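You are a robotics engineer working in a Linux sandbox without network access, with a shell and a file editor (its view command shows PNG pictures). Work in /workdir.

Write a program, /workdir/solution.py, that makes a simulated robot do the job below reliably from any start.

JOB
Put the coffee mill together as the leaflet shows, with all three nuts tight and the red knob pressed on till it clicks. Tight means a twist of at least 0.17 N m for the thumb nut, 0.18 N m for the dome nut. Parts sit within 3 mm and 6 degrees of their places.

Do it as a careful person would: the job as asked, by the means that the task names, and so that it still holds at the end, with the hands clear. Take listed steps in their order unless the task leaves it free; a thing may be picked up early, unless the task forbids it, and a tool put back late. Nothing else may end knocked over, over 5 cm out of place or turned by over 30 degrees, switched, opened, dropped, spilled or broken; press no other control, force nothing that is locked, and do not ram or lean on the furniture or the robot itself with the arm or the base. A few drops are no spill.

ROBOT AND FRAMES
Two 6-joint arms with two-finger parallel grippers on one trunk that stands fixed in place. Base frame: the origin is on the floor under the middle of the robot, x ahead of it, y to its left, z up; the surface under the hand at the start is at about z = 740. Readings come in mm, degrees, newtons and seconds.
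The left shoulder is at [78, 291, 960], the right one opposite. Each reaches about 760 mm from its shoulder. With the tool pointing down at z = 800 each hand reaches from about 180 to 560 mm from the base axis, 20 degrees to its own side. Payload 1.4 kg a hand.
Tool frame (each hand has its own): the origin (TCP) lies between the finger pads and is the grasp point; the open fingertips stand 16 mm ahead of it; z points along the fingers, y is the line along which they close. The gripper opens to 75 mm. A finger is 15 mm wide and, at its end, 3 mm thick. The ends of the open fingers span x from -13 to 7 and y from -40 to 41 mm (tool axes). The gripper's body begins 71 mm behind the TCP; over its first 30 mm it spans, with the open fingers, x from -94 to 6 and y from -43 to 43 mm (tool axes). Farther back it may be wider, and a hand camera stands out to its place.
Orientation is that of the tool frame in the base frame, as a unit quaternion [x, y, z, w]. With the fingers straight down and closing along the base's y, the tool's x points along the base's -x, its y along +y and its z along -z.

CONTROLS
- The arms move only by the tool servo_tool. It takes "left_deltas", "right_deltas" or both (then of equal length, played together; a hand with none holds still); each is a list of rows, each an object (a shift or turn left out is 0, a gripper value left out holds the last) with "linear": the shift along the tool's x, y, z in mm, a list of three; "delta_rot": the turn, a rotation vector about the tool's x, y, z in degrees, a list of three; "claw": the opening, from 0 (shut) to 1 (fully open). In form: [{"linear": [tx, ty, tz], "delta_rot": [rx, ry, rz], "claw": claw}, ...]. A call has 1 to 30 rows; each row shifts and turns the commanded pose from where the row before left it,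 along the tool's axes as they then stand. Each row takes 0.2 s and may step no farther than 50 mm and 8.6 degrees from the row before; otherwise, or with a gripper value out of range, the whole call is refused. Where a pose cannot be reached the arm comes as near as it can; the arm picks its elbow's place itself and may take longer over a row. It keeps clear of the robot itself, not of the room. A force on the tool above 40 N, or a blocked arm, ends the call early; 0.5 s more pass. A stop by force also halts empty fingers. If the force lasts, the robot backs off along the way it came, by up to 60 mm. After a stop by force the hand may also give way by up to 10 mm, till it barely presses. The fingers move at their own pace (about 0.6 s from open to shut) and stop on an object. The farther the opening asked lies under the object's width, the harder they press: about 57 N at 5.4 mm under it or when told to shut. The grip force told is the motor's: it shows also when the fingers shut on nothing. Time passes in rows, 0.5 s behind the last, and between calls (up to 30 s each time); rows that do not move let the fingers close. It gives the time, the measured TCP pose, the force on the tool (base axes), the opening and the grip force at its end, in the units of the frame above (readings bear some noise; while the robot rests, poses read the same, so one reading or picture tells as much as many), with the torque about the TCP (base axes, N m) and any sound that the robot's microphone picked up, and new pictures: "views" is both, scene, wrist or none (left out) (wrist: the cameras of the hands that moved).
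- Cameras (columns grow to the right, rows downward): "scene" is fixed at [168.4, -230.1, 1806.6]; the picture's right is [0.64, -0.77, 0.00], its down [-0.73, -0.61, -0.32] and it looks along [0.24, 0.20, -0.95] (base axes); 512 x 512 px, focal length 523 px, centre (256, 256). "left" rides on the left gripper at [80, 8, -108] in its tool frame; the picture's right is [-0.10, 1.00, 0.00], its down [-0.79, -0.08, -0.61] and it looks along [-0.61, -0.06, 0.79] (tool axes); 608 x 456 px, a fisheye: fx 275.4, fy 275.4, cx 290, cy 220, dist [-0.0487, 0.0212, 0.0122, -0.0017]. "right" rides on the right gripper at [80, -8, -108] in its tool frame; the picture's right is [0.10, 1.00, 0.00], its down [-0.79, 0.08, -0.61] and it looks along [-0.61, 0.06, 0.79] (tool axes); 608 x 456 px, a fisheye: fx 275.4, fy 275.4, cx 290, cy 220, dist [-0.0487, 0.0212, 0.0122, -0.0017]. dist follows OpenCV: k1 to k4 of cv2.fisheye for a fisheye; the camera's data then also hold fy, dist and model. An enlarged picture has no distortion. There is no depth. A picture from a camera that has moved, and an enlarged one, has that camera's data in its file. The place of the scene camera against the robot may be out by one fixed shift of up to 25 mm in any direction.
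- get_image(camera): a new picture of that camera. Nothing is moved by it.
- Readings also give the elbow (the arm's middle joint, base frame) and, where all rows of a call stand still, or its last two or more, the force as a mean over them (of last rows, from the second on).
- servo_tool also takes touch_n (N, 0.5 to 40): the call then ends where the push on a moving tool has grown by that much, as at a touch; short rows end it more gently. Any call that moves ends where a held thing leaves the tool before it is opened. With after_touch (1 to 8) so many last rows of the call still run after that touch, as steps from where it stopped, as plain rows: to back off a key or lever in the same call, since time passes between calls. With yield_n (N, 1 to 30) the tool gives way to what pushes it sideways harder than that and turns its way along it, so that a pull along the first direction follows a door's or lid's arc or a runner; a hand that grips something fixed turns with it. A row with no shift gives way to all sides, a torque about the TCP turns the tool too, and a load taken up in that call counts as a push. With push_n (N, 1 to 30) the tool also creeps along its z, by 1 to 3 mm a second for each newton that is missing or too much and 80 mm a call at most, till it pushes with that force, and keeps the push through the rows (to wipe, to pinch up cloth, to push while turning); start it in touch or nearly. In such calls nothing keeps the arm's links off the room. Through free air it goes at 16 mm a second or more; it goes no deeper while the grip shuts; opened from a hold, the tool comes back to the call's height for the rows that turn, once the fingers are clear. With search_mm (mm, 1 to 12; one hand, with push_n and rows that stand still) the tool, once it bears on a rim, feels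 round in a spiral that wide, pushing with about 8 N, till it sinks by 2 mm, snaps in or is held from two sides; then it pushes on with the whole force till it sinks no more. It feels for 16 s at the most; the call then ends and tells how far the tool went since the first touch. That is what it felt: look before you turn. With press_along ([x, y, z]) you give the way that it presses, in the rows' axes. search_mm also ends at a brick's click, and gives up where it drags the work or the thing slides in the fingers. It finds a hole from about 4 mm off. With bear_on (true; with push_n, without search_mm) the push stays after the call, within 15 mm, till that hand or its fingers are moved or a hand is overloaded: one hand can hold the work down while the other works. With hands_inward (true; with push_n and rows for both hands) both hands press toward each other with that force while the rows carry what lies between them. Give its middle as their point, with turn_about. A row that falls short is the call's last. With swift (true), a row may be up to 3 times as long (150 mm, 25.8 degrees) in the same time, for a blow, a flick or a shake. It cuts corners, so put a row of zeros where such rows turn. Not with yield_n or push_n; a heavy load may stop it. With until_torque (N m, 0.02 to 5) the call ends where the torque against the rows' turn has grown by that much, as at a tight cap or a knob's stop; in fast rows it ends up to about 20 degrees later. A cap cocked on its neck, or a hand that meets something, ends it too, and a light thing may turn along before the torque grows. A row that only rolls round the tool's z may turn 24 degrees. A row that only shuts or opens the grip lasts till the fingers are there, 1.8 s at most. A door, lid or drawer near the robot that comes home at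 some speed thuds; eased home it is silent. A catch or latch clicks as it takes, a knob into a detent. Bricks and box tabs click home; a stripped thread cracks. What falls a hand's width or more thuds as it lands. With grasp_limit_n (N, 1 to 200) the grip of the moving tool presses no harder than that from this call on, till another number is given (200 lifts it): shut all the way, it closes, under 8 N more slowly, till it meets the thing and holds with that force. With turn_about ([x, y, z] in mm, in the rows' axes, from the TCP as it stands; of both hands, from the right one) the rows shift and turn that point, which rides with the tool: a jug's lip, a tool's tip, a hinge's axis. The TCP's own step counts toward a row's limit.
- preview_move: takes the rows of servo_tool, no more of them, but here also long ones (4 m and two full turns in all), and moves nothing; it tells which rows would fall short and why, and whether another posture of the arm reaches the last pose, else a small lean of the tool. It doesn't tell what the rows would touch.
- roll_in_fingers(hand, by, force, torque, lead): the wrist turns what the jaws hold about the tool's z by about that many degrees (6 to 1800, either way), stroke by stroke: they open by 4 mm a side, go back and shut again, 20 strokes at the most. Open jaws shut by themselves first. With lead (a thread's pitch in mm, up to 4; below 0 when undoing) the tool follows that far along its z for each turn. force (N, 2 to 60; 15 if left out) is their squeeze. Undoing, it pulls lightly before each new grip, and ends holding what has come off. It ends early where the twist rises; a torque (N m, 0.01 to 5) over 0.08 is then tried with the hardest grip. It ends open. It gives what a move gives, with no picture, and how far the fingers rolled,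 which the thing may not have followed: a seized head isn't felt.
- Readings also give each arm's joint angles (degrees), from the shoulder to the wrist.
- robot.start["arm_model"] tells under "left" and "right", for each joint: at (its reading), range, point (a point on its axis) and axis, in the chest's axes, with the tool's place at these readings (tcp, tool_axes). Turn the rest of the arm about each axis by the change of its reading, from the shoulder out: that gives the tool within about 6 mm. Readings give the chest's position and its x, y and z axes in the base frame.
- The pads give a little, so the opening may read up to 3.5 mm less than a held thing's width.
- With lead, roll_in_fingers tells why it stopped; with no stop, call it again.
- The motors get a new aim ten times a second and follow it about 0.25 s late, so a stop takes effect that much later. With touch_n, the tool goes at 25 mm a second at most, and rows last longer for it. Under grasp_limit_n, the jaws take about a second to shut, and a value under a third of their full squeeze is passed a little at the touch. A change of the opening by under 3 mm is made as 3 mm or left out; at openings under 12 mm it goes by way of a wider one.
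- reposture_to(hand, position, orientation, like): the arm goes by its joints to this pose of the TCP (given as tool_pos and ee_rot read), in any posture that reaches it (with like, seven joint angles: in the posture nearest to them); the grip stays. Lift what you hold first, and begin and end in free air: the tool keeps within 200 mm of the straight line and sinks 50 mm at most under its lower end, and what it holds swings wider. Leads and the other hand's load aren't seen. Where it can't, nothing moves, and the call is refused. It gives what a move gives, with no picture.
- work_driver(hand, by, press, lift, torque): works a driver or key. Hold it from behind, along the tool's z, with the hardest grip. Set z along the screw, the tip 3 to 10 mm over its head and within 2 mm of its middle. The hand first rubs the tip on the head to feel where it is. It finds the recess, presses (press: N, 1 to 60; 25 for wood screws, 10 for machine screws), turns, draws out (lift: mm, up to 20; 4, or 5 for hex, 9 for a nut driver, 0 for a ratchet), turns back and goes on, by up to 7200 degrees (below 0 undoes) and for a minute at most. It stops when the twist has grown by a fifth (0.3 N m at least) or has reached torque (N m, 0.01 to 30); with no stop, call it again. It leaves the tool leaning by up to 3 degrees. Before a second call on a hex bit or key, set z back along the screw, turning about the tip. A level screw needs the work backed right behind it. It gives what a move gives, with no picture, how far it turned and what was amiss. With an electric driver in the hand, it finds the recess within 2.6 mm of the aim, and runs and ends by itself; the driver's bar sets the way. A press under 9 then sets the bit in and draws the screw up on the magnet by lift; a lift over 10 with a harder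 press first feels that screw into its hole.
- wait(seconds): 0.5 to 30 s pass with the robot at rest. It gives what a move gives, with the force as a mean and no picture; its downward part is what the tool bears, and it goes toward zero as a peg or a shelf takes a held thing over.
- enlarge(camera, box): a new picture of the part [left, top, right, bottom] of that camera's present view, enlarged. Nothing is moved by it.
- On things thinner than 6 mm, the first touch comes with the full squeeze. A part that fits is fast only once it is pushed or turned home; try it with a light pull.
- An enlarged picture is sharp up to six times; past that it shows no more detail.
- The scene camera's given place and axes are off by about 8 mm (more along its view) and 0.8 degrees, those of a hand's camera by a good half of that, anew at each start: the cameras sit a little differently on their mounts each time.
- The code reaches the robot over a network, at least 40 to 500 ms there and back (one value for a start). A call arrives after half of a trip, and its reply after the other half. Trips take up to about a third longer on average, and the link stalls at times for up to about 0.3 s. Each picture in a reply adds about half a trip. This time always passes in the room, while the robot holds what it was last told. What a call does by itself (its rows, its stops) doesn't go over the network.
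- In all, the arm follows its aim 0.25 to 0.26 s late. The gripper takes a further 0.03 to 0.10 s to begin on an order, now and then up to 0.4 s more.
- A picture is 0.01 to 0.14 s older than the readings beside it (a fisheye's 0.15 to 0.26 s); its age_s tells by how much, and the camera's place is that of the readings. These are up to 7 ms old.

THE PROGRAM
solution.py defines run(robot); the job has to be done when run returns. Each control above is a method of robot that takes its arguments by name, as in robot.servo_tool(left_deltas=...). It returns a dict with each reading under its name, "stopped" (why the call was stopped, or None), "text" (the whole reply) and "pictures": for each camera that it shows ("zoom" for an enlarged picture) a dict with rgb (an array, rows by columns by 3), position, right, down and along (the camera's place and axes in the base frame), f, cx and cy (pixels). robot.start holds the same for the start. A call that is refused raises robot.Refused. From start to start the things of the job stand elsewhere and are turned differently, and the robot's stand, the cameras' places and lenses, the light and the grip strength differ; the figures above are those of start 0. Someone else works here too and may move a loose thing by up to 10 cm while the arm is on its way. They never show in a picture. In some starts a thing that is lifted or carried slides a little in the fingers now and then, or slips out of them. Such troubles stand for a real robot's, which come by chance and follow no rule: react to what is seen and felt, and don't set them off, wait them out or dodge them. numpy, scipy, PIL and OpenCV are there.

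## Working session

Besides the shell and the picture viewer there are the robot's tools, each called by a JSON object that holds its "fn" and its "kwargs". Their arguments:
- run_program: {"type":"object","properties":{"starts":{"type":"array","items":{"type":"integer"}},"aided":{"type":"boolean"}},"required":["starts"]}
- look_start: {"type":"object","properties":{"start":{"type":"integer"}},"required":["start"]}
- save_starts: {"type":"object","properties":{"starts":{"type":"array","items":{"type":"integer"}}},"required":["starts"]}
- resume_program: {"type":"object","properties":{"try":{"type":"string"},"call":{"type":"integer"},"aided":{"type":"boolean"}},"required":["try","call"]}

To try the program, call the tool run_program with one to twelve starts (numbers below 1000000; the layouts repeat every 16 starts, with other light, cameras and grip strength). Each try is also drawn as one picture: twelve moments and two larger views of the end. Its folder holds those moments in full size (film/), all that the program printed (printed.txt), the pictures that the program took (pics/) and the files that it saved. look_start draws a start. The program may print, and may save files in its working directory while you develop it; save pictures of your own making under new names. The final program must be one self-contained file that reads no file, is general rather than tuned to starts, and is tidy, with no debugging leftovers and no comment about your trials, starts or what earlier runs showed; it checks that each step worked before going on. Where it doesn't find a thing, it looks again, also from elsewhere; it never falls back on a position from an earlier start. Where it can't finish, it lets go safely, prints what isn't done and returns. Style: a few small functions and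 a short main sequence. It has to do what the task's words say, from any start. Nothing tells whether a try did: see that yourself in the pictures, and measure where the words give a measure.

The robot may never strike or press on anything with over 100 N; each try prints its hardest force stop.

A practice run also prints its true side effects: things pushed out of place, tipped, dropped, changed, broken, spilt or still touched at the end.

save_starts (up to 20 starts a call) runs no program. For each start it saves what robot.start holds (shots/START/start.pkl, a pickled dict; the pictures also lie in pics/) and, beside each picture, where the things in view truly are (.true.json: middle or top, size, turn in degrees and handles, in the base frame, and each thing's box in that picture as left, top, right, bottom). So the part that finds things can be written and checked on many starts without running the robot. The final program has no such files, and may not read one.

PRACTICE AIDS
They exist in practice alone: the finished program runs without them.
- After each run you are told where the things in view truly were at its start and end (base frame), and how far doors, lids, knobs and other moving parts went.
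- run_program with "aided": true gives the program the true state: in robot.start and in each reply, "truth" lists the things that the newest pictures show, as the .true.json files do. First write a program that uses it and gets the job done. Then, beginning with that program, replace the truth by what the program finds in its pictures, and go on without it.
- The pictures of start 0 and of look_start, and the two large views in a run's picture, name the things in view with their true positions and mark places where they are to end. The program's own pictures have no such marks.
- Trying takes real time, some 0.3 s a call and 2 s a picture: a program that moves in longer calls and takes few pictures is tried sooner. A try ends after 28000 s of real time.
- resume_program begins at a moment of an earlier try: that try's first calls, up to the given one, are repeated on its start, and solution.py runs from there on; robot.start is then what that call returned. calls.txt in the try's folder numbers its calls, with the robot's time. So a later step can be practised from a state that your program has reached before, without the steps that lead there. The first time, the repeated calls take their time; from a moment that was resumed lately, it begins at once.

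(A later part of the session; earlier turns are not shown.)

```bash
cd /workdir; cat src/e_calibration.py src/f_world.py src/g_survey.py src/h_finding.py
```

```text
# ---------------------------------------------------------------- calibration on the case

CASE = SHAPES["case"]
FREE = within(25, 6)


class Calibration:
    """A Kalman filter over both arms' errors and the case's place on the mat."""

    def __init__(self, arms, case):
        self.arms = arms
        self.state = np.r_[USUAL_ERRORS, USUAL_ERRORS, case[:2, 3], heading(case[:3, 0])]
        self.spread = np.diag(np.r_[ERROR_SPREAD, ERROR_SPREAD, 40, 40, 15] ** 2.0)
        self.publish()

    def publish(self):
        for k, arm in enumerate(self.arms):
            arm.errors = self.state[30 * k:30 * k + 30]
        self.pose = on_mat(*self.state[60:])

    def correct(self, view):
        """Puts an earlier picture's camera where it is now known to have been."""
        camera = view.arm.camera(view.joints, view.flank)
        view.screens, view.camera = [planes @ view.camera @ inv(camera) for planes in view.screens], camera

    def learn(self, view, case, information):
        """Takes in a sighting of the case; gives where it is seen by the corrected camera."""
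        middle, seen = frame(CASE.middle()), inv(view.camera) @ case
        used = np.r_[np.arange(30) + 30 * self.arms.index(view.arm), 60, 61, 62]

        def miss(x):
            camera = view.arm.camera(view.joints, view.flank, x[:30]) @ twist(x[33:])
            return untwist(inv(camera @ seen @ middle) @ on_mat(*x[30:33]) @ middle)

        state = self.state
        for _ in range(2):
            x = np.r_[state[used], np.zeros(6)]
            rates, rows = slopes(miss, x), np.zeros((6, 63))
            rows[:, used] = rates[:, :33]
            noise = inv(information) + rates[:, 33:] @ inv(within(0.5, 0.17)) @ rates[:, 33:].T
            surprise = miss(x) + rows @ (self.state - state)
            expected = rows @ self.spread @ rows.T + noise
            expected += noise * max(0, surprise @ inv(expected) @ surprise / 15 - 1)
            gain = self.spread @ rows.T @ inv(expected)
            state = self.state - gain @ surprise
        self.state, self.spread = state, self.spread - gain @ rows @ self.spread
        self.publish()
        self.correct(view)
        return view.camera @ seen
# ---------------------------------------------------------------- the things, and moving among them

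class Thing:
    """A shape that lies on the mat, or rides on a hand or on the case."""

    def __init__(self, kind, pose, shape=None):
        self.kind, self.shape, self.carrier, self.local = kind, shape or SHAPES[kind], None, pose
        self.reach, self.centre, self.fitted = self.shape.radius(), self.shape.middle(), False

    @property
    def pose(self):
        return self.local if self.carrier is None else self.carrier.pose @ self.local

    def put(self, pose, carrier=None):
        self.carrier, self.local = carrier, pose if carrier is None else inv(carrier.pose) @ pose

    def middle(self):
        return apply(self.pose, self.centre)

    def skin(self):
        return apply(self.pose, self.shape.skin)

    def solids(self):
        return self.shape.placed(self.pose)

    def gap(self, points):
        """Roughly the least distance of the points from it, up to 40 mm."""
        points = apply(inv(self.pose), points)
        near = points[(abs(points - self.centre) < self.shape.skin.max(0) - self.centre + 40).all(1)]
        return min(gap(near, self.shape.solids), 40) if len(near) else 40


def bearing(arm, place):
    return heading(place[:2] - shoulder(arm.side)[:2])


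def lookout(arm, inward=-20, distance=240):
    """A high posture, turned toward the middle by so many degrees; by default out of the way."""
    yaw = -SIDES[arm.side] * inward
    place = apply(frame(shoulder(arm.side), (0, 0, yaw)), (distance, 0, 80))
    return inverse(arm.side, pointing(place, yaw, 10))


def raised(arm, joints, height):
    """The posture with the tool so much higher, drawn back as far as that needs."""
    pose = forward(arm.side, joints)
    inward = unit((shoulder(arm.side) - pose[:3, 3]) * [1, 1, 0])
    height = min(height, max(0, 1080 - pose[2, 3]))
    for back in range(0, 200 if height else 0, 10):
        higher = inverse(arm.side, frame(inward * back + [0, 0, height]) @ pose)
        if leeway(higher) > 2:
            return higher
    return joints


class Bench:
    """Knows where everything is and moves the arms clear of it."""

    def __init__(self, arms, case):
        self.arms, self.case, self.trunk = arms, Thing("case", case), Thing("trunk", np.eye(4), TRUNK)
        self.things, self.bounds, self.reserved = [self.case, self.trunk], None, np.zeros(GRID.shape[:2], bool)

    def named(self, kind):
        return [thing for thing in self.things if thing.kind == kind]

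    def loose(self):
        return [thing for thing in self.things if thing.kind in KIT and thing.carrier is None]

    def carried(self, carrier):
        return [thing for thing in self.things if thing.carrier is carrier]

    def inside(self, margin):
        """The cells that lie on the mat by this margin."""
        return (abs(GRID[..., :2] - self.bounds.mean(0)) < np.ptp(self.bounds, axis=0) / 2 - margin).all(2)

    def other(self, arm):
        return self.arms[1 - self.arms.index(arm)]

    def solids(self, but=()):
        return [planes for thing in self.things if thing not in but for planes in thing.solids()]

    def room(self, points, but=()):
        """The least distance of the points from the things and from a hand that holds the work."""
        things = self.things + [arm.body() for arm in self.arms if arm.busy]
        return min(thing.gap(points) for thing in things if thing not in but)

    def route(self, arm, goal):
        """A joint path over whatever is in the way."""
        load, routes = self.carried(arm), []
        skin = np.vstack([arm.body().shape.skin] + [apply(thing.local, thing.shape.skin) for thing in load])
        for height in (0, 30, 60, 100, 150, 200):
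            stops = [arm.joints, raised(arm, arm.joints, height), raised(arm, goal, height), goal]
            path = [joints for a, b in zip(stops, stops[1:]) if norm(b - a) > 0.01 for joints in swing(a, b)] or [goal]
            hands = np.array([arm.hand(joints) for joints in [arm.joints] + path])
            room = np.array([min(self.room(points, load), points[:, 2].min() - MAT)
                             for points in (apply(hand, skin) for hand in hands)])
            wanted = np.minimum(*(room[end] - 1 + 0.15 * norm(hands[:, :3, 3] - hands[end, :3, 3], axis=1) for end in (0, -1)))
            routes.append(((room - wanted.clip(None, 20)).min(), path, room.min()))
            if routes[-1][0] > 0:
                break
        log("route", arm.side, len(routes), max(routes, key=lambda route: route[0])[2])
        return max(routes, key=lambda route: route[0])[1]

    def park(self, arm):
        if abs(arm.joints - lookout(arm)).max() > 6:
            arm.follow(self.route(arm, lookout(arm)))

    def travel(self, arm, goal, **options):
        """Takes a hand to a pose or to joint angles, with the other one out of the way."""
        goal = arm.solve(goal) if goal.ndim == 2 else goal
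        if leeway(goal) < 0:
            raise Failed(f"the {arm.side} arm can't reach there")
        if not self.other(arm).busy:
            self.park(self.other(arm))
        arm.follow(self.route(arm, goal), **options)

    def watch(self, place, radius, but=()):
        """Takes a camera to where it sees a place, and gives its picture."""
        points = place + np.array([(0, 0, 25), (25, 0, 5), (-25, 0, 5), (0, 25, 5), (0, -25, 5), (0, 0, 60)])
        options, solids = [], self.solids(but)
        for arm, aside, tilt in product(self.arms, (0, -40, 40), (0, 15, 30, 45)):
            pose = pointing(place, bearing(arm, place) + aside, tilt) @ shift(z=-160 / np.cos(np.radians(tilt)))
            if leeway(inverse(arm.side, pose)) > 0 and leeway(arm.solve(pose)) > 3:
                seen = 1 - hidden(points, apply(pose, arm.mount[:3, 3]), solids).mean()
                room = self.room(apply(pose, gripper(OPEN).skin))
                options.append((seen - tilt / 200 - abs(aside) / 400 - norm(arm.pose[:3, 3] - place) / 2000
                                - max(0, 25 - room), arm, pose))
        if not options:
            raise Failed("no camera gets there")
        _, arm, pose = max(options, key=lambda option: option[0])
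        self.travel(arm, pose)
        return arm.look(place + (0, 0, 20), radius)
# ---------------------------------------------------------------- finding the case

def spot_case(views):
    """Searches wide pictures for the case; a quarter turn is left open."""
    guesses = [on_mat(x, y, yaw) for x in (300, 430, 560) for y in (-170, 0, 170) for yaw in range(0, 90, 10)]
    return max((seek(view, CASE, guesses, 85, within(15, 3), tries=6, slack=3.5) for view in views),
               key=lambda result: result[1])[0]


def see_case(view, guess, others=()):
    """Fits the case near a rough guess."""
    middle = frame(apply(guess, CASE.middle()))
    sight = unit(middle[:3, 3] - view.camera[:3, 3])
    guesses = [middle @ frame(sight * depth, sight * roll) @ inv(middle) @ guess
               for roll in (-5, -2.5, 0, 2.5, 5) for depth in (-14, 0, 14)]
    pose = seek(view, CASE, guesses, 45, FREE, others, tries=4, slack=2)[0]
    return fit([view], CASE, pose, FREE, 2, others)


def facing(sightings):
    """By how many quarter turns the case was taken wrongly, judged by its studs, slots and front."""
    def score(view, case):
        _, pixels, normals = view.edges(FRONT, case, CASE.placed(case))
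        miss, clear = view.match(pixels, normals, 2) if len(pixels) else np.zeros((2, 0))
        return fit([view], CASE, case, FREE, 0.5)[1] + (clear * (abs(miss) < 2) - 0.45).sum() / len(FRONT.points)

    return max((0, 90, 180, 270), key=lambda yaw: sum(score(view, case @ turn(z=yaw)) for view, case in sightings))


def case_views(arm, calibration):
    """Looks at the case from all round, as far as the arm reaches."""
    sightings = []
    for aside, tilt in ((0, 35), (0, 52), (-40, 40), (-45, 22), (-85, 22), (0, 15), (45, 22), (85, 22), (40, 40)):
        middle = apply(calibration.pose, (0, 0, 65))
        pose = pointing(middle, bearing(arm, middle) + aside, tilt) @ shift(z=-190)
        if leeway(arm.solve(pose)) > 4 and gap(apply(pose, gripper(OPEN).skin), TRUNK.solids) > 25:
            arm.follow(swing(arm.joints, arm.solve(pose)))
            view = arm.look(middle, 135)
            case, found, information = see_case(view, calibration.pose)
            if found > 0.5:
                sightings.append((view, calibration.learn(view, case, information)))
    return sightings


def calibrate(arms):
    """Finds the arms' errors; gives the case's pose."""
    views, sightings = [], []
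    for arm in arms:
        arm.follow(swing(arm.joints, lookout(arm)))
    for arm in arms:
        arm.follow(swing(arm.joints, lookout(arm, 35, 330)))
        views.append(arm.look())
        arm.follow(swing(arm.joints, lookout(arm)))
    calibration = Calibration(arms, spot_case(views))
    for arm in arms:
        sightings += case_views(arm, calibration)
        arm.follow(swing(arm.joints, lookout(arm)))
    if len(sightings) < 4:
        raise Failed("the case was not found")
    right_way = turn(z=facing(sightings))
    fits = [(view, *see_case(view, case @ right_way)) for view, case in sightings]
    calibration = Calibration(arms, calibration.pose @ right_way)
    for view, case, found, information in fits:
        if found > 0.88 * np.median([found for _, _, found, _ in fits]):
            calibration.learn(view, case, information)
    return calibration.pose
# ---------------------------------------------------------------- what lies where

POSTS = ((0, 330), (35, 330), (70, 330), (40, 200))
CELL = 2.5
GRID = np.dstack(np.meshgrid(np.arange(120, 820, CELL), np.arange(-600, 600, CELL), [MAT + 3], indexing="ij"))
# kind: half the width of its footprint, its tint against the mat's, the leans at which it can rest
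LOOKS = {
    "drawer": (46, (-0.3, 0.13), (0, 90, -90, 180)), "hopper": (29, (-0.45, 0.18), (0, 77, 180)),
    "crank": (10, (-0.14, -0.16), (0, 90, -90, 180)), "lid": (33, (-0.7, 0.32), (0, 148, 180)),
    "ring burr": (20, (-0.04, -0.07), (0, 90, 180)), "spindle": (14, (-0.08, -0.01), (0, 96)),
    "knob": (13, (-1.07, -0.04), (78, 0, 180)), "collar": (16, (-0.13, -0.14), (0, 90)),
    "thumb nut": (12, (-0.35, 0.63), (0, 90, 180)), "dome nut": (12, (-0.08, -0.05), (0, 90, 165)),
    "bush": (9, (-0.15, -0.07), (0, 90, 180)), "block": (30, (-0.35, 0.25), (0,)),
}
PERIODS = {"drawer": 360, "crank": 360, "hopper": 180, "ring burr": 180, "block": 90}


def disc(diameter):
    return cv2.getStructuringElement(cv2.MORPH_ELLIPSE, (int(diameter) | 1,) * 2)


def depth_of(mask):
    """How far each cell lies inside a mask, in mm."""
    return CELL * cv2.distanceTransform(mask.astype(np.uint8), cv2.DIST_L2, 5)


def cells(points):
    index = np.round((points[..., :2] - GRID[0, 0, :2]) / CELL).astype(int).clip(0, np.array(GRID.shape[:2]) - 1)
    return index[..., 0], index[..., 1]


def footprint(clouds, margin=0):
    """The cells within a margin of the ground that these clouds of points span."""
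    mask = np.zeros(GRID.shape[:2], np.uint8)
    for points in clouds:
        cv2.fillConvexPoly(mask, cv2.convexHull(np.column_stack(cells(points)[::-1]).astype(np.int32)), 1)
    return depth_of(mask == 0) <= margin


def ground_tint(views, zone):
    """The commonest tint in a zone."""
    tints = np.vstack([view.tints(GRID[zone][::7]) for view in views])
    some = tints[::len(tints) // 200 + 1]
    return some[(norm(some[:, None] - some, axis=2) < 0.04).sum(0).argmax()]


def looks_bare(view, ground):
    """The cells where a picture shows nothing but smooth ground of this tint."""
    slope = np.hypot(*(cv2.Sobel(view.vivid.mean(2), -1, *way) for way in ((1, 0), (0, 1))))
    bare = ((norm(tint(view.vivid) - ground, axis=2) < 0.075) & (slope < 0.19)).astype(np.uint8)
    bare = cv2.morphologyEx(bare, cv2.MORPH_OPEN, disc(11 if view.dist is None else 5))
    return cv2.remap(bare, view.project(GRID).astype(np.float32), None, cv2.INTER_NEAREST) > 0


def bare_mat(bench, views):
    """The cells of the mat on which nothing lies."""
    around = abs(norm(GRID - bench.case.pose[:3, 3], axis=2) - 150) < 40
    for arm in bench.arms:
        arm.mat_tint = ground_tint([view for view in views if view.arm is arm], around)
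    return np.any([looks_bare(view, view.arm.mat_tint) for view in views], 0)


def leaflet(bare):
    """The leaning sheet behind which no mat shows."""
    options = []
    for yaw in range(-30, 31, 2):
        points = apply(turn(z=-yaw), GRID[bare & (depth_of(bare) < 4)])
        for y in range(-600, 600, 5):
            front = np.sort(points[abs(points[:, 1] - y) < 205, 0])[-8:-7]
            options += [turn(z=yaw) @ shift(x, y, MAT) for x in front]
    sides = np.percentile(GRID[bare][:, 1], (3, 97)) + (150, -150)
    pose = min((pose for pose in options if sides[0] < pose[1, 3] < sides[1]), key=lambda pose: pose[0, 3])
    return Thing("leaflet", pose, Shape().solid([(x, y, z) for x, z in ((0, 0), (-4, 8), (130, 268), (195, 0))
                                                 for y in (-215, 215)]))


def note_surroundings(bench, views, bare):
    """Notes the mat's bounds, the leaflet, the trunk's edge and that things may lie beside the mat."""
    rows, columns = (np.flatnonzero(bare.sum(axis) > 25)[[0, -1]] for axis in (1, 0))
    bench.bounds = GRID[rows, columns, :2]
    kerb = Shape().block((100, 800), (-150, 150), (0, 50))
    bench.things += [leaflet(bare), Thing("kerb", on_mat(0, bench.bounds[1, 1] + 165), kerb)]
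    bench.trunk.put(max((fit(views, SLAB_EDGE, shift(x), within((9, 0.1, 0.1), 0.01), 4) for x in range(-30, 31, 10)),
                        key=lambda result: result[1])[0])
    log("surroundings", bench.bounds.ravel(), bench.things[-2].pose[:2, 3], bench.trunk.pose[0, 3])


def spots(taken, zone):
    """The widest places of the footprints, with their half widths."""
    depth = cv2.GaussianBlur(depth_of(cv2.morphologyEx(taken.astype(np.uint8), cv2.MORPH_CLOSE, disc(3))), (0, 0), 1)
    peaks = zone & (depth >= cv2.dilate(depth, disc(9))) & (depth > 6) & (depth < 65)
    found = []
    for half, x, y in sorted(zip(depth[peaks], *GRID[peaks].T[:2]), reverse=True):
        if all(np.hypot(x - place[0], y - place[1]) > max(size, 15) for place, size in found):
            found.append((np.array([x, y, MAT]), half))
    return found


def resting(kind, place, yaw=0, tip=0):
    """The pose of a part that lies with its middle over a place, tipped by so much."""
    pose = turn(z=yaw) @ turn(x=tip) @ frame(-SHAPES[kind].middle())
    return frame(place) @ shift(z=-apply(pose, SHAPES[kind].skin)[:, 2].min()) @ pose


def guesses(kind, place, tip):
    period = PERIODS.get(kind, 360 if tip % 180 else 1)
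    step = np.clip(400 / SHAPES[kind].radius(), 6, 20) if period > 1 else 1
    return [resting(kind, place, yaw, tip) for yaw in np.arange(0, period, step)]


def lying(pose):
    """What is known of a thing that lies on a level surface: its height and its lean."""
    return within((15, 15, 1.5), (0.6, 0.6, 20), inv(pose))


def slid(view, shape, guess, reach, slack, others):
    """Sweeps a guess over the picture, keeping its height."""
    score, pose = view.sweep(shape, guess, reach, slack, others)
    sight = apply(pose, shape.middle()) - view.camera[:3, 3]
    return score, frame(sight / sight[2] * (guess[2, 3] - pose[2, 3])) @ pose


def likeness(view, kind, pose, others):
    """How well the colours inside a part's outline suit it."""
    shape, eye = SHAPES[kind], view.camera[:3, 3]
    points = apply(pose, shape.middle() + 0.9 * (shape.skin - shape.middle()))
    tints = view.tints(points[~hidden(points, eye, others + view.screens)]) - view.arm.mat_tint
    if len(tints) < 0.3 * len(points):
        return -1
    return -0.8 * max(0, norm(np.median(tints, axis=0) - LOOKS[kind][1]) - 0.12)


def recognise(view, place, kind, tips, reach, others):
    """Fits a kind of part near a place; gives the best score and the thing."""
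    shape, results = SHAPES[kind], []
    reach = max(reach, shape.radius() - LOOKS[kind][0] + 10)
    for tip in tips:
        swept = sorted((slid(view, shape, guess, reach, 1.5, others) for guess in guesses(kind, place, tip)),
                       key=lambda result: -result[0])
        for _, pose in swept[:3]:
            pose, found, _ = fit([view], shape, pose, lying(pose), 2.5, others)
            results.append((found + likeness(view, kind, pose, others), Thing(kind, pose)))
    return max(results, key=lambda result: result[0])


def missing(bench):
    return {kind for kind in LOOKS if len(bench.named(kind)) < max(1, KIT.count(kind))}


def inspect(bench, places, reach, tipped):
    """Looks closely at places and notes the missing things that lie there."""
    def accept(sightings, least):
        for score, thing in sorted(sightings, key=lambda sighting: -sighting[0]):
            if score > least and thing.kind in missing(bench) and bench.room(thing.skin(), bench.named("kerb")) > -4:
                bench.things.append(thing)
                log("found", thing.kind, score, thing.middle(), lean(thing.pose))

    sightings = []
    for place in places:
        if missing(bench) - {"block"} or "block" in missing(bench) and not tipped:
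            if bench.room(place[None] + (0, 0, 2), bench.named("kerb")) > 6:
                view, others = bench.watch(place, 70 + reach), bench.solids(bench.named("kerb"))
                sightings += [recognise(view, place, kind, LOOKS[kind][2][:3 * tipped + 1], reach, others)
                              for kind in missing(bench)]
                log("inspected", sightings[-1][1], view, sightings[-1][1].pose, sightings[-1][0], others, place)
                accept(sightings, 0.72)
    accept(sightings, 0.55)


def hiding_places(bench, unknown, near):
    """Where a part may be that shows no footprint of its own, the nearest places first."""
    share = cv2.blur((unknown & bench.inside((0, -150))).astype(np.float32), (21, 21))[20::20, ::20]
    places = [place - (0, 0, 3) for place in GRID[20::20, ::20][share > 0.1] if bench.room(place[None], bench.named("kerb")) > 6]
    places += [*apply(bench.case.pose, [(45, -45, TOP), (-45, 45, TOP)])]
    return sorted(places, key=lambda place: norm(place[:2] - near[:2]) + 2 * abs(place[1] - place[1].clip(*bench.bounds[:, 1])))


def survey(bench, near=None):
    """Looks over the whole mat, and finds the parts that are not known or not where they were."""
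    views = []
    for arm, post in product(bench.arms, POSTS):
        bench.travel(arm, lookout(arm, *post))
        views.append(arm.look())
    bare = bare_mat(bench, views)
    if bench.bounds is None:
        note_surroundings(bench, views, bare)
    for part in bench.loose():
        if bare[cells(part.skin())].mean() > 0.7:
            bench.things.remove(part)

    def unknown():
        return ~bare & ~footprint([thing.skin() for thing in bench.things if thing.kind in SHAPES], 4)

    places = [place for place, _ in spots(unknown(), bench.inside(5))]
    inspect(bench, sorted(places, key=lambda place: place[1] > bench.case.pose[1, 3]), 25, near is not None)
    inspect(bench, hiding_places(bench, unknown(), bench.case.middle() if near is None else near)[:30], 40, True)
```

```bash
cd /workdir; cat src/i_handling.py src/j_fitting.py
```

```text
# ---------------------------------------------------------------- taking hold and letting go

ROUND, ALONG, ACROSS = range(0, 360, 15), (0, 180), (90, 270)
# kind: where it is pinched, how far the fingertips go past that, its width there, the hand's headings on it
GRIPS = {
    "case": [((0, y, 96), 4, 45, ALONG) for y in (-44.3, 44.3)] + [((x, 0, 96), 4, 45, ACROSS) for x in (-44.3, 44.3)],
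    "drawer": [((x, -3.8, 38), 8, 8, ALONG) for x in (-20, 20)] + [((x, 48, 31), 8, 5, ACROSS) for x in (-40.6, 40.6)]
    + [((0, 103, 31), 8, 5, ALONG)],
    "spindle": [((0, 0, 66), 8, 10, ROUND)], "ring burr": [((0, 0, 18), 3.5, 42, ROUND)],
    "hopper": [((0, 0, 40), 7, 66, ROUND)], "thumb nut": [((0, 0, 8.7), 4.7, 24, ROUND)],
    "bush": [((0, 0, 19), 6, 21, ROUND)], "lid": [((0, 0, 9.5), 4, 30, ROUND)],
    "collar": [((0, 0, 4.5), 3, 34, ROUND)], "crank": [((0, 0, 6), 4, 22, ROUND)],
    "dome nut": [((0, 0, 5), 3.5, 26, ROUND)], "knob": [((0, 0, 27), 9, 28, ROUND)],
}
WEIGHTS = {"case": 8.5, "drawer": 1.0, "hopper": 0.7, "spindle": 0.5, "crank": 0.4}
TILTS = (0, 8, 16, 24, 32, 40, 48, -8, -16)
TIPPING_TILTS = (-36, -30, -24, 42, 48, 54)
SPARE = 14


class Lost(Failed):
    """A part is not where it should be."""

    def __init__(self, part, why):
        super().__init__(f"the {part.kind} {why}")
        self.part = part


def pinching(place, yaw, tilt):
    """The tool pose whose fingertips reach down to a place."""
    forward_by = np.clip(tilt / 10, -3.5, 3.5)
    corner = (6.5 - abs(forward_by)) * abs(np.sin(np.radians(tilt)))
    return above(pointing(place, yaw, tilt) @ shift(-forward_by, 0, -16), corner)


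def upright(pose):
    return lean(pose) < 20


def slant(hand):
    """How far the fingers are from pointing down."""
    return 180 - lean(hand)


def hover(part):
    return np.array([0, 0, 70 if part.kind == "spindle" else 40])


class Grip:
    """A hand's pose on a part."""

    def __init__(self, arm, pose, width):
        self.arm, self.pose, self.width = arm, pose, width
        self.opening = min(OPEN, width + SPARE)

    def ease(self, bench, pose, way, but):
        """How well the open hand gets to the part at a pose, coming along a way; at 0 it can't."""
        hands = [frame(way * share) @ pose @ self.pose for share in (0, 0.4, 1)]
        if any(leeway(inverse(self.arm.side, above(hand, -15))) < -10 for hand in hands[::2]):
            return 0
        skin = gripper(self.opening).skin
        height = apply(hands[0], skin)[:, 2] - MAT - np.where(skin[:, 2] < -20, 6, -4)
        if height.min() < 0:
            return 0
        spare = min(leeway(self.arm.solve(hand)) for hand in hands[::2]) - 2
        if spare < 0:
            return 0
        room = min(bench.room(apply(hand, skin), but) for hand in hands) - 2
        return np.clip(min(spare / 12, room / 6, height.min() / 4), 0, 1) ** 0.5 * (1 - slant(hands[0]) / 100)


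def grips(bench, part, pose, tilts=TILTS):
    """The grips that a part's own shape leaves free when it lies at a pose."""
    floor = apply(pose, part.shape.skin)[:, 2].min() + 1.5
    for site, depth, width, yaws in GRIPS[part.kind]:
        place = apply(pose, site) - (0, 0, depth)
        place[2] = max(place[2], floor)
        along, yaws = (pose[:3, 0], yaws) if abs(pose[2, 2]) > 0.7 else (pose[:3, 2], ALONG)
        skin = gripper(min(OPEN, width + SPARE)).skin
        for yaw, tilt in product(yaws, tilts):
            hand = inv(pose) @ pinching(place, heading(along) + yaw, tilt)
            if part.kind == "case" or gap(apply(hand, skin[skin[:, 2] > -60]), part.shape.solids) > 1:
                yield from (Grip(arm, hand, width) for arm in bench.arms)


def rated(bench, part, pose, candidates):
    """The grips that serve at a pose, the easiest first."""
    pairs = [(grip.ease(bench, pose, hover(part), [part, *bench.carried(part)]), grip) for grip in candidates]
    return sorted((pair for pair in pairs if pair[0] > 0), key=lambda pair: -pair[0])


def choose(bench, part, pairs, goals, way):
    """The best of the rated grips that also serves at one of the goals, and that goal."""
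    best, plan = 0, None
    for ease, grip in pairs:
        for goal in sorted(goals, key=lambda goal: abs(wrap(heading((goal @ grip.pose)[:3, 1]) - 90
                                                            - bearing(grip.arm, goal[:3, 3])))):
            if ease > best + 0.03:
                both = min(ease, grip.ease(bench, goal, way, [part, *bench.carried(part)]))
                if both > best + 0.03 * (plan is not None):
                    best, plan = both, (grip, goal)
    return plan


def free_places(bench, part, toward):
    """Places on the mat with room for a part, those handy for the arms and near a point first."""
    taken = footprint([thing.skin() for thing in bench.things if thing not in (part, bench.trunk)]) | bench.reserved
    room = depth_of(~taken & bench.inside(0) & (GRID[..., 0] > bench.trunk.pose[0, 3] + 170)) - LOOKS[part.kind][0]
    reach = np.minimum(*(norm(GRID[..., :2] - shoulder(side)[:2], axis=2) for side in SIDES))
    cost = (0.2 * norm(GRID[..., :2] - toward[:2], axis=2) + 2 * (45 - room).clip(0) + 1.5 * (reach - 400).clip(0)
            + 1.5 * (270 - reach).clip(0) + (250 - GRID[..., 0]).clip(0) + 999 * (room < 12))
    for _ in range(16):
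        place = GRID.reshape(-1, 3)[cost.argmin()] - (0, 0, 3)
        cost[norm(GRID - place, axis=2) < 35] = np.inf
        yield place


def placings(bench, part, stance, place):
    """The poses with this stance over a place in which a part touches nothing."""
    stance = frame(-apply(stance, part.centre)) @ stance
    stance = shift(z=-apply(stance, part.shape.skin)[:, 2].min()) @ stance
    poses = [frame(place, (0, 0, yaw)) @ stance for yaw in range(0, 360, 20)]
    clouds = (apply(pose, part.shape.skin) for pose in poses)
    return [pose for pose, points in zip(poses, clouds)
            if bench.room(points, [part]) > 12 and not bench.reserved[cells(points)].any()]


def level(pose):
    """The pose with its small lean taken out."""
    return frame(pose[:3, 3], (0, 0, heading(pose[:3, 0]))) if upright(pose) else pose


def shifting(bench, part, toward, suits=lambda pose: True):
    """A plan to set a part down elsewhere, as it lies, at a pose that suits."""
    pairs = rated(bench, part, part.pose, grips(bench, part, part.pose))
    for place in free_places(bench, part, toward) if pairs else ():
        goals = placings(bench, part, level(part.pose), place)
        while plan := choose(bench, part, pairs, goals, hover(part)):
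            if suits(plan[1]):
                return plan
            goals = [goal for goal in goals if goal is not plan[1] and (part.kind in PERIODS or not upright(goal))]


def righting(bench, part, pose):
    """A plan to tip a part from a pose toward upright: from upside down onto its side, from there onto its foot."""
    wanted = 0 if lean(pose) < 135 else 90
    pairs = rated(bench, part, pose, grips(bench, part, pose, TIPPING_TILTS))
    for place, (ease, grip) in product(list(free_places(bench, part, pose[:3, 3]))[:5], pairs[:8]):
        tipped = (frame(turn=(pose @ grip.pose)[:3, 1] * way * (lean(pose) - wanted)) @ pose for way in (1, -1))
        for stance in (stance for stance in tipped if abs(lean(stance) - wanted) < 15):
            plan = choose(bench, part, [(ease, grip)], placings(bench, part, level(stance), place), hover(part))
            if plan:
                return plan


def refit(view, thing, holds, reach, others):
    """Fits a thing near where it should be; gives the share of its edges that were found."""
    guesses = [view.sweep(thing.shape, thing.pose, reach, 0.8, others)[1], thing.pose]
    pose, found, _ = max((fit([view], thing.shape, guess, holds, 1.2, others) for guess in guesses),
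                         key=lambda result: result[1])
    log("refit", thing, view, pose, found, others)
    thing.put(pose, thing.carrier)
    return found


def see_mill(bench, view):
    """Takes the mill to be where this picture shows it."""
    parts = [part for part in bench.named("spindle") if part.fitted]
    mill = Thing("mill", bench.case.pose, Shape().add(CASE))
    for part in parts:
        mill.shape.add(part.shape, part.local)
    if refit(view, mill, within(4, (0.7, 0.7, 3)), 10, bench.solids([bench.case, *parts])) < 0.45:
        raise Lost(bench.case, "is not where it was")
    bench.case.put(mill.pose)


def see_held(bench, view, part):
    """Measures how a part sits in the fingers."""
    return refit(view, part, within(2, (1.5, 1.5, 3)), 8, bench.solids([part]))


def locate(bench, arm, part, reach):
    """Looks at a part before the fingers and notes where it lies."""
    view, others = arm.look(part.middle(), part.reach + reach + 8), bench.solids([part, *bench.named("kerb")])
    if part is bench.case:
        return see_mill(bench, view)
    guesses = [slid(view, part.shape, part.pose, reach, 0.8, others)[1], part.pose]
    pose, found, _ = max((fit([view], part.shape, guess, lying(guess), 1.2, others) for guess in guesses),
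                         key=lambda result: result[1])
    log("locate", part, view, pose, found, others)
    if found + likeness(view, part.kind, pose, others) < 0.5:
        raise Lost(part, "is not where it was")
    part.put(pose)


def take(bench, part, grip):
    """Takes hold of a part."""
    arm = grip.arm

    def hand(height):
        return above(part.pose @ grip.pose, height)

    bench.travel(arm, hand(hover(part)[2]), width=grip.opening)
    arm.resync()
    locate(bench, arm, part, 12)
    arm.move(hand(hover(part)[2]), 2.5)
    arm.move(hand(3))
    locate(bench, arm, part, 5)
    arm.settle(hand(0), 1.2)
    arm.jaws(0)
    log("shut", part.kind, arm.width, untwist(inv(hand(0)) @ arm.pose))
    if not grip.width - 6 < arm.width < grip.width + 3:
        arm.jaws(grip.opening)
        raise Lost(part, "was missed by the fingers")
    part.put(part.pose, arm)
    arm.load = (apply(part.local, part.centre), WEIGHTS.get(part.kind, 0))


def lift(bench, arm, part, height):
    arm.move(above(arm.pose, height))
    see_held(bench, arm.look(part.middle(), part.reach + 15), part)


def let_go(arm, part, way, carrier=None):
    pose, arm.load = part.pose, (np.zeros(3), 0)
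    arm.relax()
    arm.jaws(min(OPEN, arm.width + SPARE))
    part.put(pose, carrier)
    arm.move(frame(way) @ arm.pose)


def set_down(bench, arm, part, goal):
    """Stands a held part on the mat."""
    bench.travel(arm, above(goal @ inv(part.local), 25))
    see_held(bench, arm.look(part.middle(), part.reach + 15), part)
    arm.move(above(goal @ inv(part.local), 4))
    arm.settle(above(goal @ inv(part.local), 4), 1.5, part.local[:3, 3], (0.3, 0.3, 0.7, 1, 1, 0.1))
    arm.move(above(goal @ inv(part.local), -2))
    let_go(arm, part, hover(part))
    part.put(goal)
    locate(bench, arm, part, 12)


def carry(bench, part, plan):
    """Picks a part up and sets it down as planned."""
    if plan is None:
        raise Failed(f"no grip serves for the {part.kind}")
    grip, goal = plan
    log("carry", part.kind, grip.arm.side, slant(part.pose @ grip.pose), slant(goal @ grip.pose), goal[:3, 3], lean(goal))
    take(bench, part, grip)
    lift(bench, grip.arm, part, 20)
    set_down(bench, grip.arm, part, goal)


def fetch(bench, part, goals, way, usable):
    """Picks a part up by a grip that serves at one of the goals, shifting or righting it first if need be."""
    def direct(pose):
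        tilts = TILTS if upright(pose) else TIPPING_TILTS
        return choose(bench, part, rated(bench, part, pose, filter(usable, grips(bench, part, pose, tilts))), goals, way)

    def onward(pose):
        return direct(pose) or not upright(pose) and righting(bench, part, pose)

    for _ in range(6):
        plan = direct(part.pose)
        if plan:
            log("fetch", part.kind, plan[0].arm.side, slant(part.pose @ plan[0].pose))
            take(bench, part, plan[0])
            lift(bench, plan[0].arm, part, 20)
            return plan[1]
        carry(bench, part, onward(part.pose) or shifting(bench, part, goals[0][:3, 3], onward))
    raise Failed(f"the {part.kind} can't be got hold of the right way")
# ---------------------------------------------------------------- fitting the parts

# kind: what it is fitted to, its seat's height on that, the heights over the seat at which it meets something,
# how much its turn matters
SEATS = {
    "drawer": ("case", 13.8, [105.6], 0.8), "spindle": ("case", 79, [11], 0), "ring burr": ("case", 90, [10], 0.4),
    "hopper": ("case", 100, [60, 12], 1), "thumb nut": ("case", 102.5, [9.5], 0),
    "bush": ("spindle", 54.5, [58.5], 0), "lid": ("spindle", 68, [14], 0), "collar": ("spindle", 82, [31], 0),
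    "crank": ("spindle", 93, [20], 0.25), "dome nut": ("spindle", 104.6, [8.4], 0), "knob": ("crank", 8.2, [17.4], 0),
}
SPINDLE_TIP, DRAWER_LEFT_OUT = 192, 46


class Fitting:
    """Brings a part to its seat, by pictures that show them both."""

    def __init__(self, bench, part, yaws, place=(0, 0), usable=lambda grip: slant(grip.pose) < 50):
        """Fetches the part and holds it before one of the seats at this place."""
        base, level, self.entries, keyed = SEATS[part.kind]
        self.bench, self.part, self.base = bench, part, bench.named(base)[0]
        self.axis, self.nose, self.weights = np.eye(4), np.zeros(3), (1, 1, 0.3, 0.25, 0.25, 0.02 + keyed)
        goals = [self.base.pose @ frame((*place, level), (0, 0, yaw)) for yaw in yaws]
        clear = 12 + self.entries[0]
        if part.kind == "drawer":
            self.axis, self.nose, self.weights = turn(x=90), np.array([0, 105.6, 0]), (1, 1, 1, 0.6, 0.6, keyed)
            goals = [goal @ shift(y=-DRAWER_LEFT_OUT) for goal in goals]
        elif part.kind != "spindle" and not any(place):
            clear = 12 + SPINDLE_TIP + MAT - goals[0][2, 3]
        way = (goals[0] @ self.axis)[:3, 2] * (clear - DRAWER_LEFT_OUT * (part.kind == "drawer"))
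        goal = inv(self.base.pose) @ fetch(bench, part, goals, way, usable)
        self.seat, self.arm = frame((*place, level), (0, 0, heading(goal[:3, 0]))), part.carrier
        bench.travel(self.arm, self.hand(clear))
        self.look()
        self.arm.settle(self.hand(clear), 2)

    def hand(self, height, x=0, y=0, yaw=0):
        """The hand's pose that has the part so far from its seat."""
        offset = self.axis @ frame((x, y, height), (0, 0, yaw)) @ inv(self.axis)
        return self.base.pose @ self.seat @ offset @ inv(self.part.local)

    def miss(self):
        return untwist(inv(self.base.pose @ self.seat @ self.axis) @ self.part.pose @ self.axis)

    def look(self):
        view = self.arm.look(apply(self.part.pose, self.nose * 0.6), 80 + 0.4 * norm(self.nose))
        see_mill(self.bench, view)
        if self.base is not self.bench.case:
            see_base(self.bench, view, self.base)
        if see_held(self.bench, view, self.part) < 0.35:
            raise Lost(self.part, "is not in the fingers as it was")
        log("miss", self.miss())

    def aim(self, height, tolerance):
        for _ in range(3):
            self.arm.settle(self.hand(height), tolerance, apply(self.part.local, self.nose), self.weights)
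            self.look()
            if norm(self.arm.way(self.hand(height), apply(self.part.local, self.nose), self.weights)) < 1.5 * tolerance:
                break

    def lower(self, height, enough):
        """Goes in toward a height, and feels round if the part catches; tells whether it got far enough."""
        self.arm.move(self.hand(height))
        for radius in (0.8, 1.6, 2.4):
            log("lower", height, self.miss())
            if self.miss()[2] < enough:
                return True
            self.arm.follow([self.arm.solve(self.hand(height, radius * np.cos(a), radius * np.sin(a)))
                             for a in np.radians(range(0, 405, 45))] + [self.arm.solve(self.hand(height))])
        log("lower", height, self.miss())
        return self.miss()[2] < enough

    def enter(self, entry, depth=7):
        for _ in range(3):
            self.arm.move(self.hand(entry + 4))
            self.aim(entry + 3, 0.6)
            if self.lower(entry - depth, entry - depth / 2):
                return
        raise Failed(f"the {self.part.kind} does not go in")

    def slide(self, height):
        """Slides the part on till it is so far from its seat, or stops."""
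        while self.miss()[2] > height + 16 and self.lower(self.miss()[2] - 14, self.miss()[2] - 10):
            pass
        self.lower(height - 2, height + 2.5)

    def leave(self):
        """Lets go, draws the fingers clear and looks how far the part is from its seat."""
        tips = apply(self.arm.pose, (0, 0, 16))[2] - MAT
        over_spindle = norm(self.arm.pose[:2, 3] - self.bench.case.pose[:2, 3]) < 40
        let_go(self.arm, self.part, (0, 0, max(25, (SPINDLE_TIP + 12 - tips) * over_spindle)), self.bench.case)
        return self.check()

    def check(self):
        view = self.arm.look(self.part.middle(), 85)
        see_mill(self.bench, view)
        seat, others = self.base.pose @ self.seat, self.bench.solids([self.part])
        pose, found, _ = max((fit([view], self.part.shape, guess, within((1, 1, 2), 3), 1.5, others)
                              for guess in (self.part.pose, seat)), key=lambda result: result[1])
        log("mounted", self.part, view, pose, found, others, untwist(inv(seat) @ pose))
        self.part.put(pose, self.bench.case)
        return self.miss()


def see_base(bench, view, base):
    """Measures how the spindle leans and is turned, or where the crank points."""
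    pivot = frame(-base.centre + ((0, 0, 10) if base.kind == "spindle" else (0, 0, 0)))
    about_pivot = slopes(lambda x: untwist(inv(pivot) @ twist(x) @ pivot), np.zeros(6))
    holds = about_pivot.T @ within(0.3, (0.6, 0.6, 8)) @ about_pivot
    others = bench.solids([base])
    pose, found, _ = fit([view], base.shape, base.pose, holds, 1.0, others)
    log("base", base, view, pose, found, others)
    if found > 0.4:
        base.put(pose, bench.case)


def see_square(bench, spindle):
    """Finds how the spindle's square end is turned."""
    view = bench.watch(apply(spindle.pose, (0, 0, 80)), 45, bench.carried(bench.case))
    see_mill(bench, view)
    see_base(bench, view, spindle)
    others, scores = bench.solids([spindle]) + spindle.solids(), []
    for yaw in range(0, 90, 3):
        pose, found, _ = fit([view], SQUARE, spindle.pose @ turn(z=yaw), within(0.3, (0.1, 0.1, 1)), 0.3, others)
        scores.append((found, yaw))
    log("square", np.array(scores)[:, 0])
    spindle.put(spindle.pose @ turn(z=max(scores)[1]), bench.case)
    log("square", spindle, view, spindle.pose, max(scores)[0], others)


def mount(bench, part, yaws=ROUND):
    """Slides a part down to its seat."""
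    fitting = Fitting(bench, part, yaws)
    for entry in fitting.entries:
        fitting.enter(entry)
    fitting.slide(0)
    miss = fitting.leave()
    if norm(miss[:2]) > 3 or miss[2] > 3.5 or norm(miss[3:5]) > 6:
        raise Lost(part, "is not on its seat")
    part.fitted = True


def mount_crank(bench, crank):
    see_square(bench, bench.named("spindle")[0])
    mount(bench, crank, range(0, 360, 90))
```

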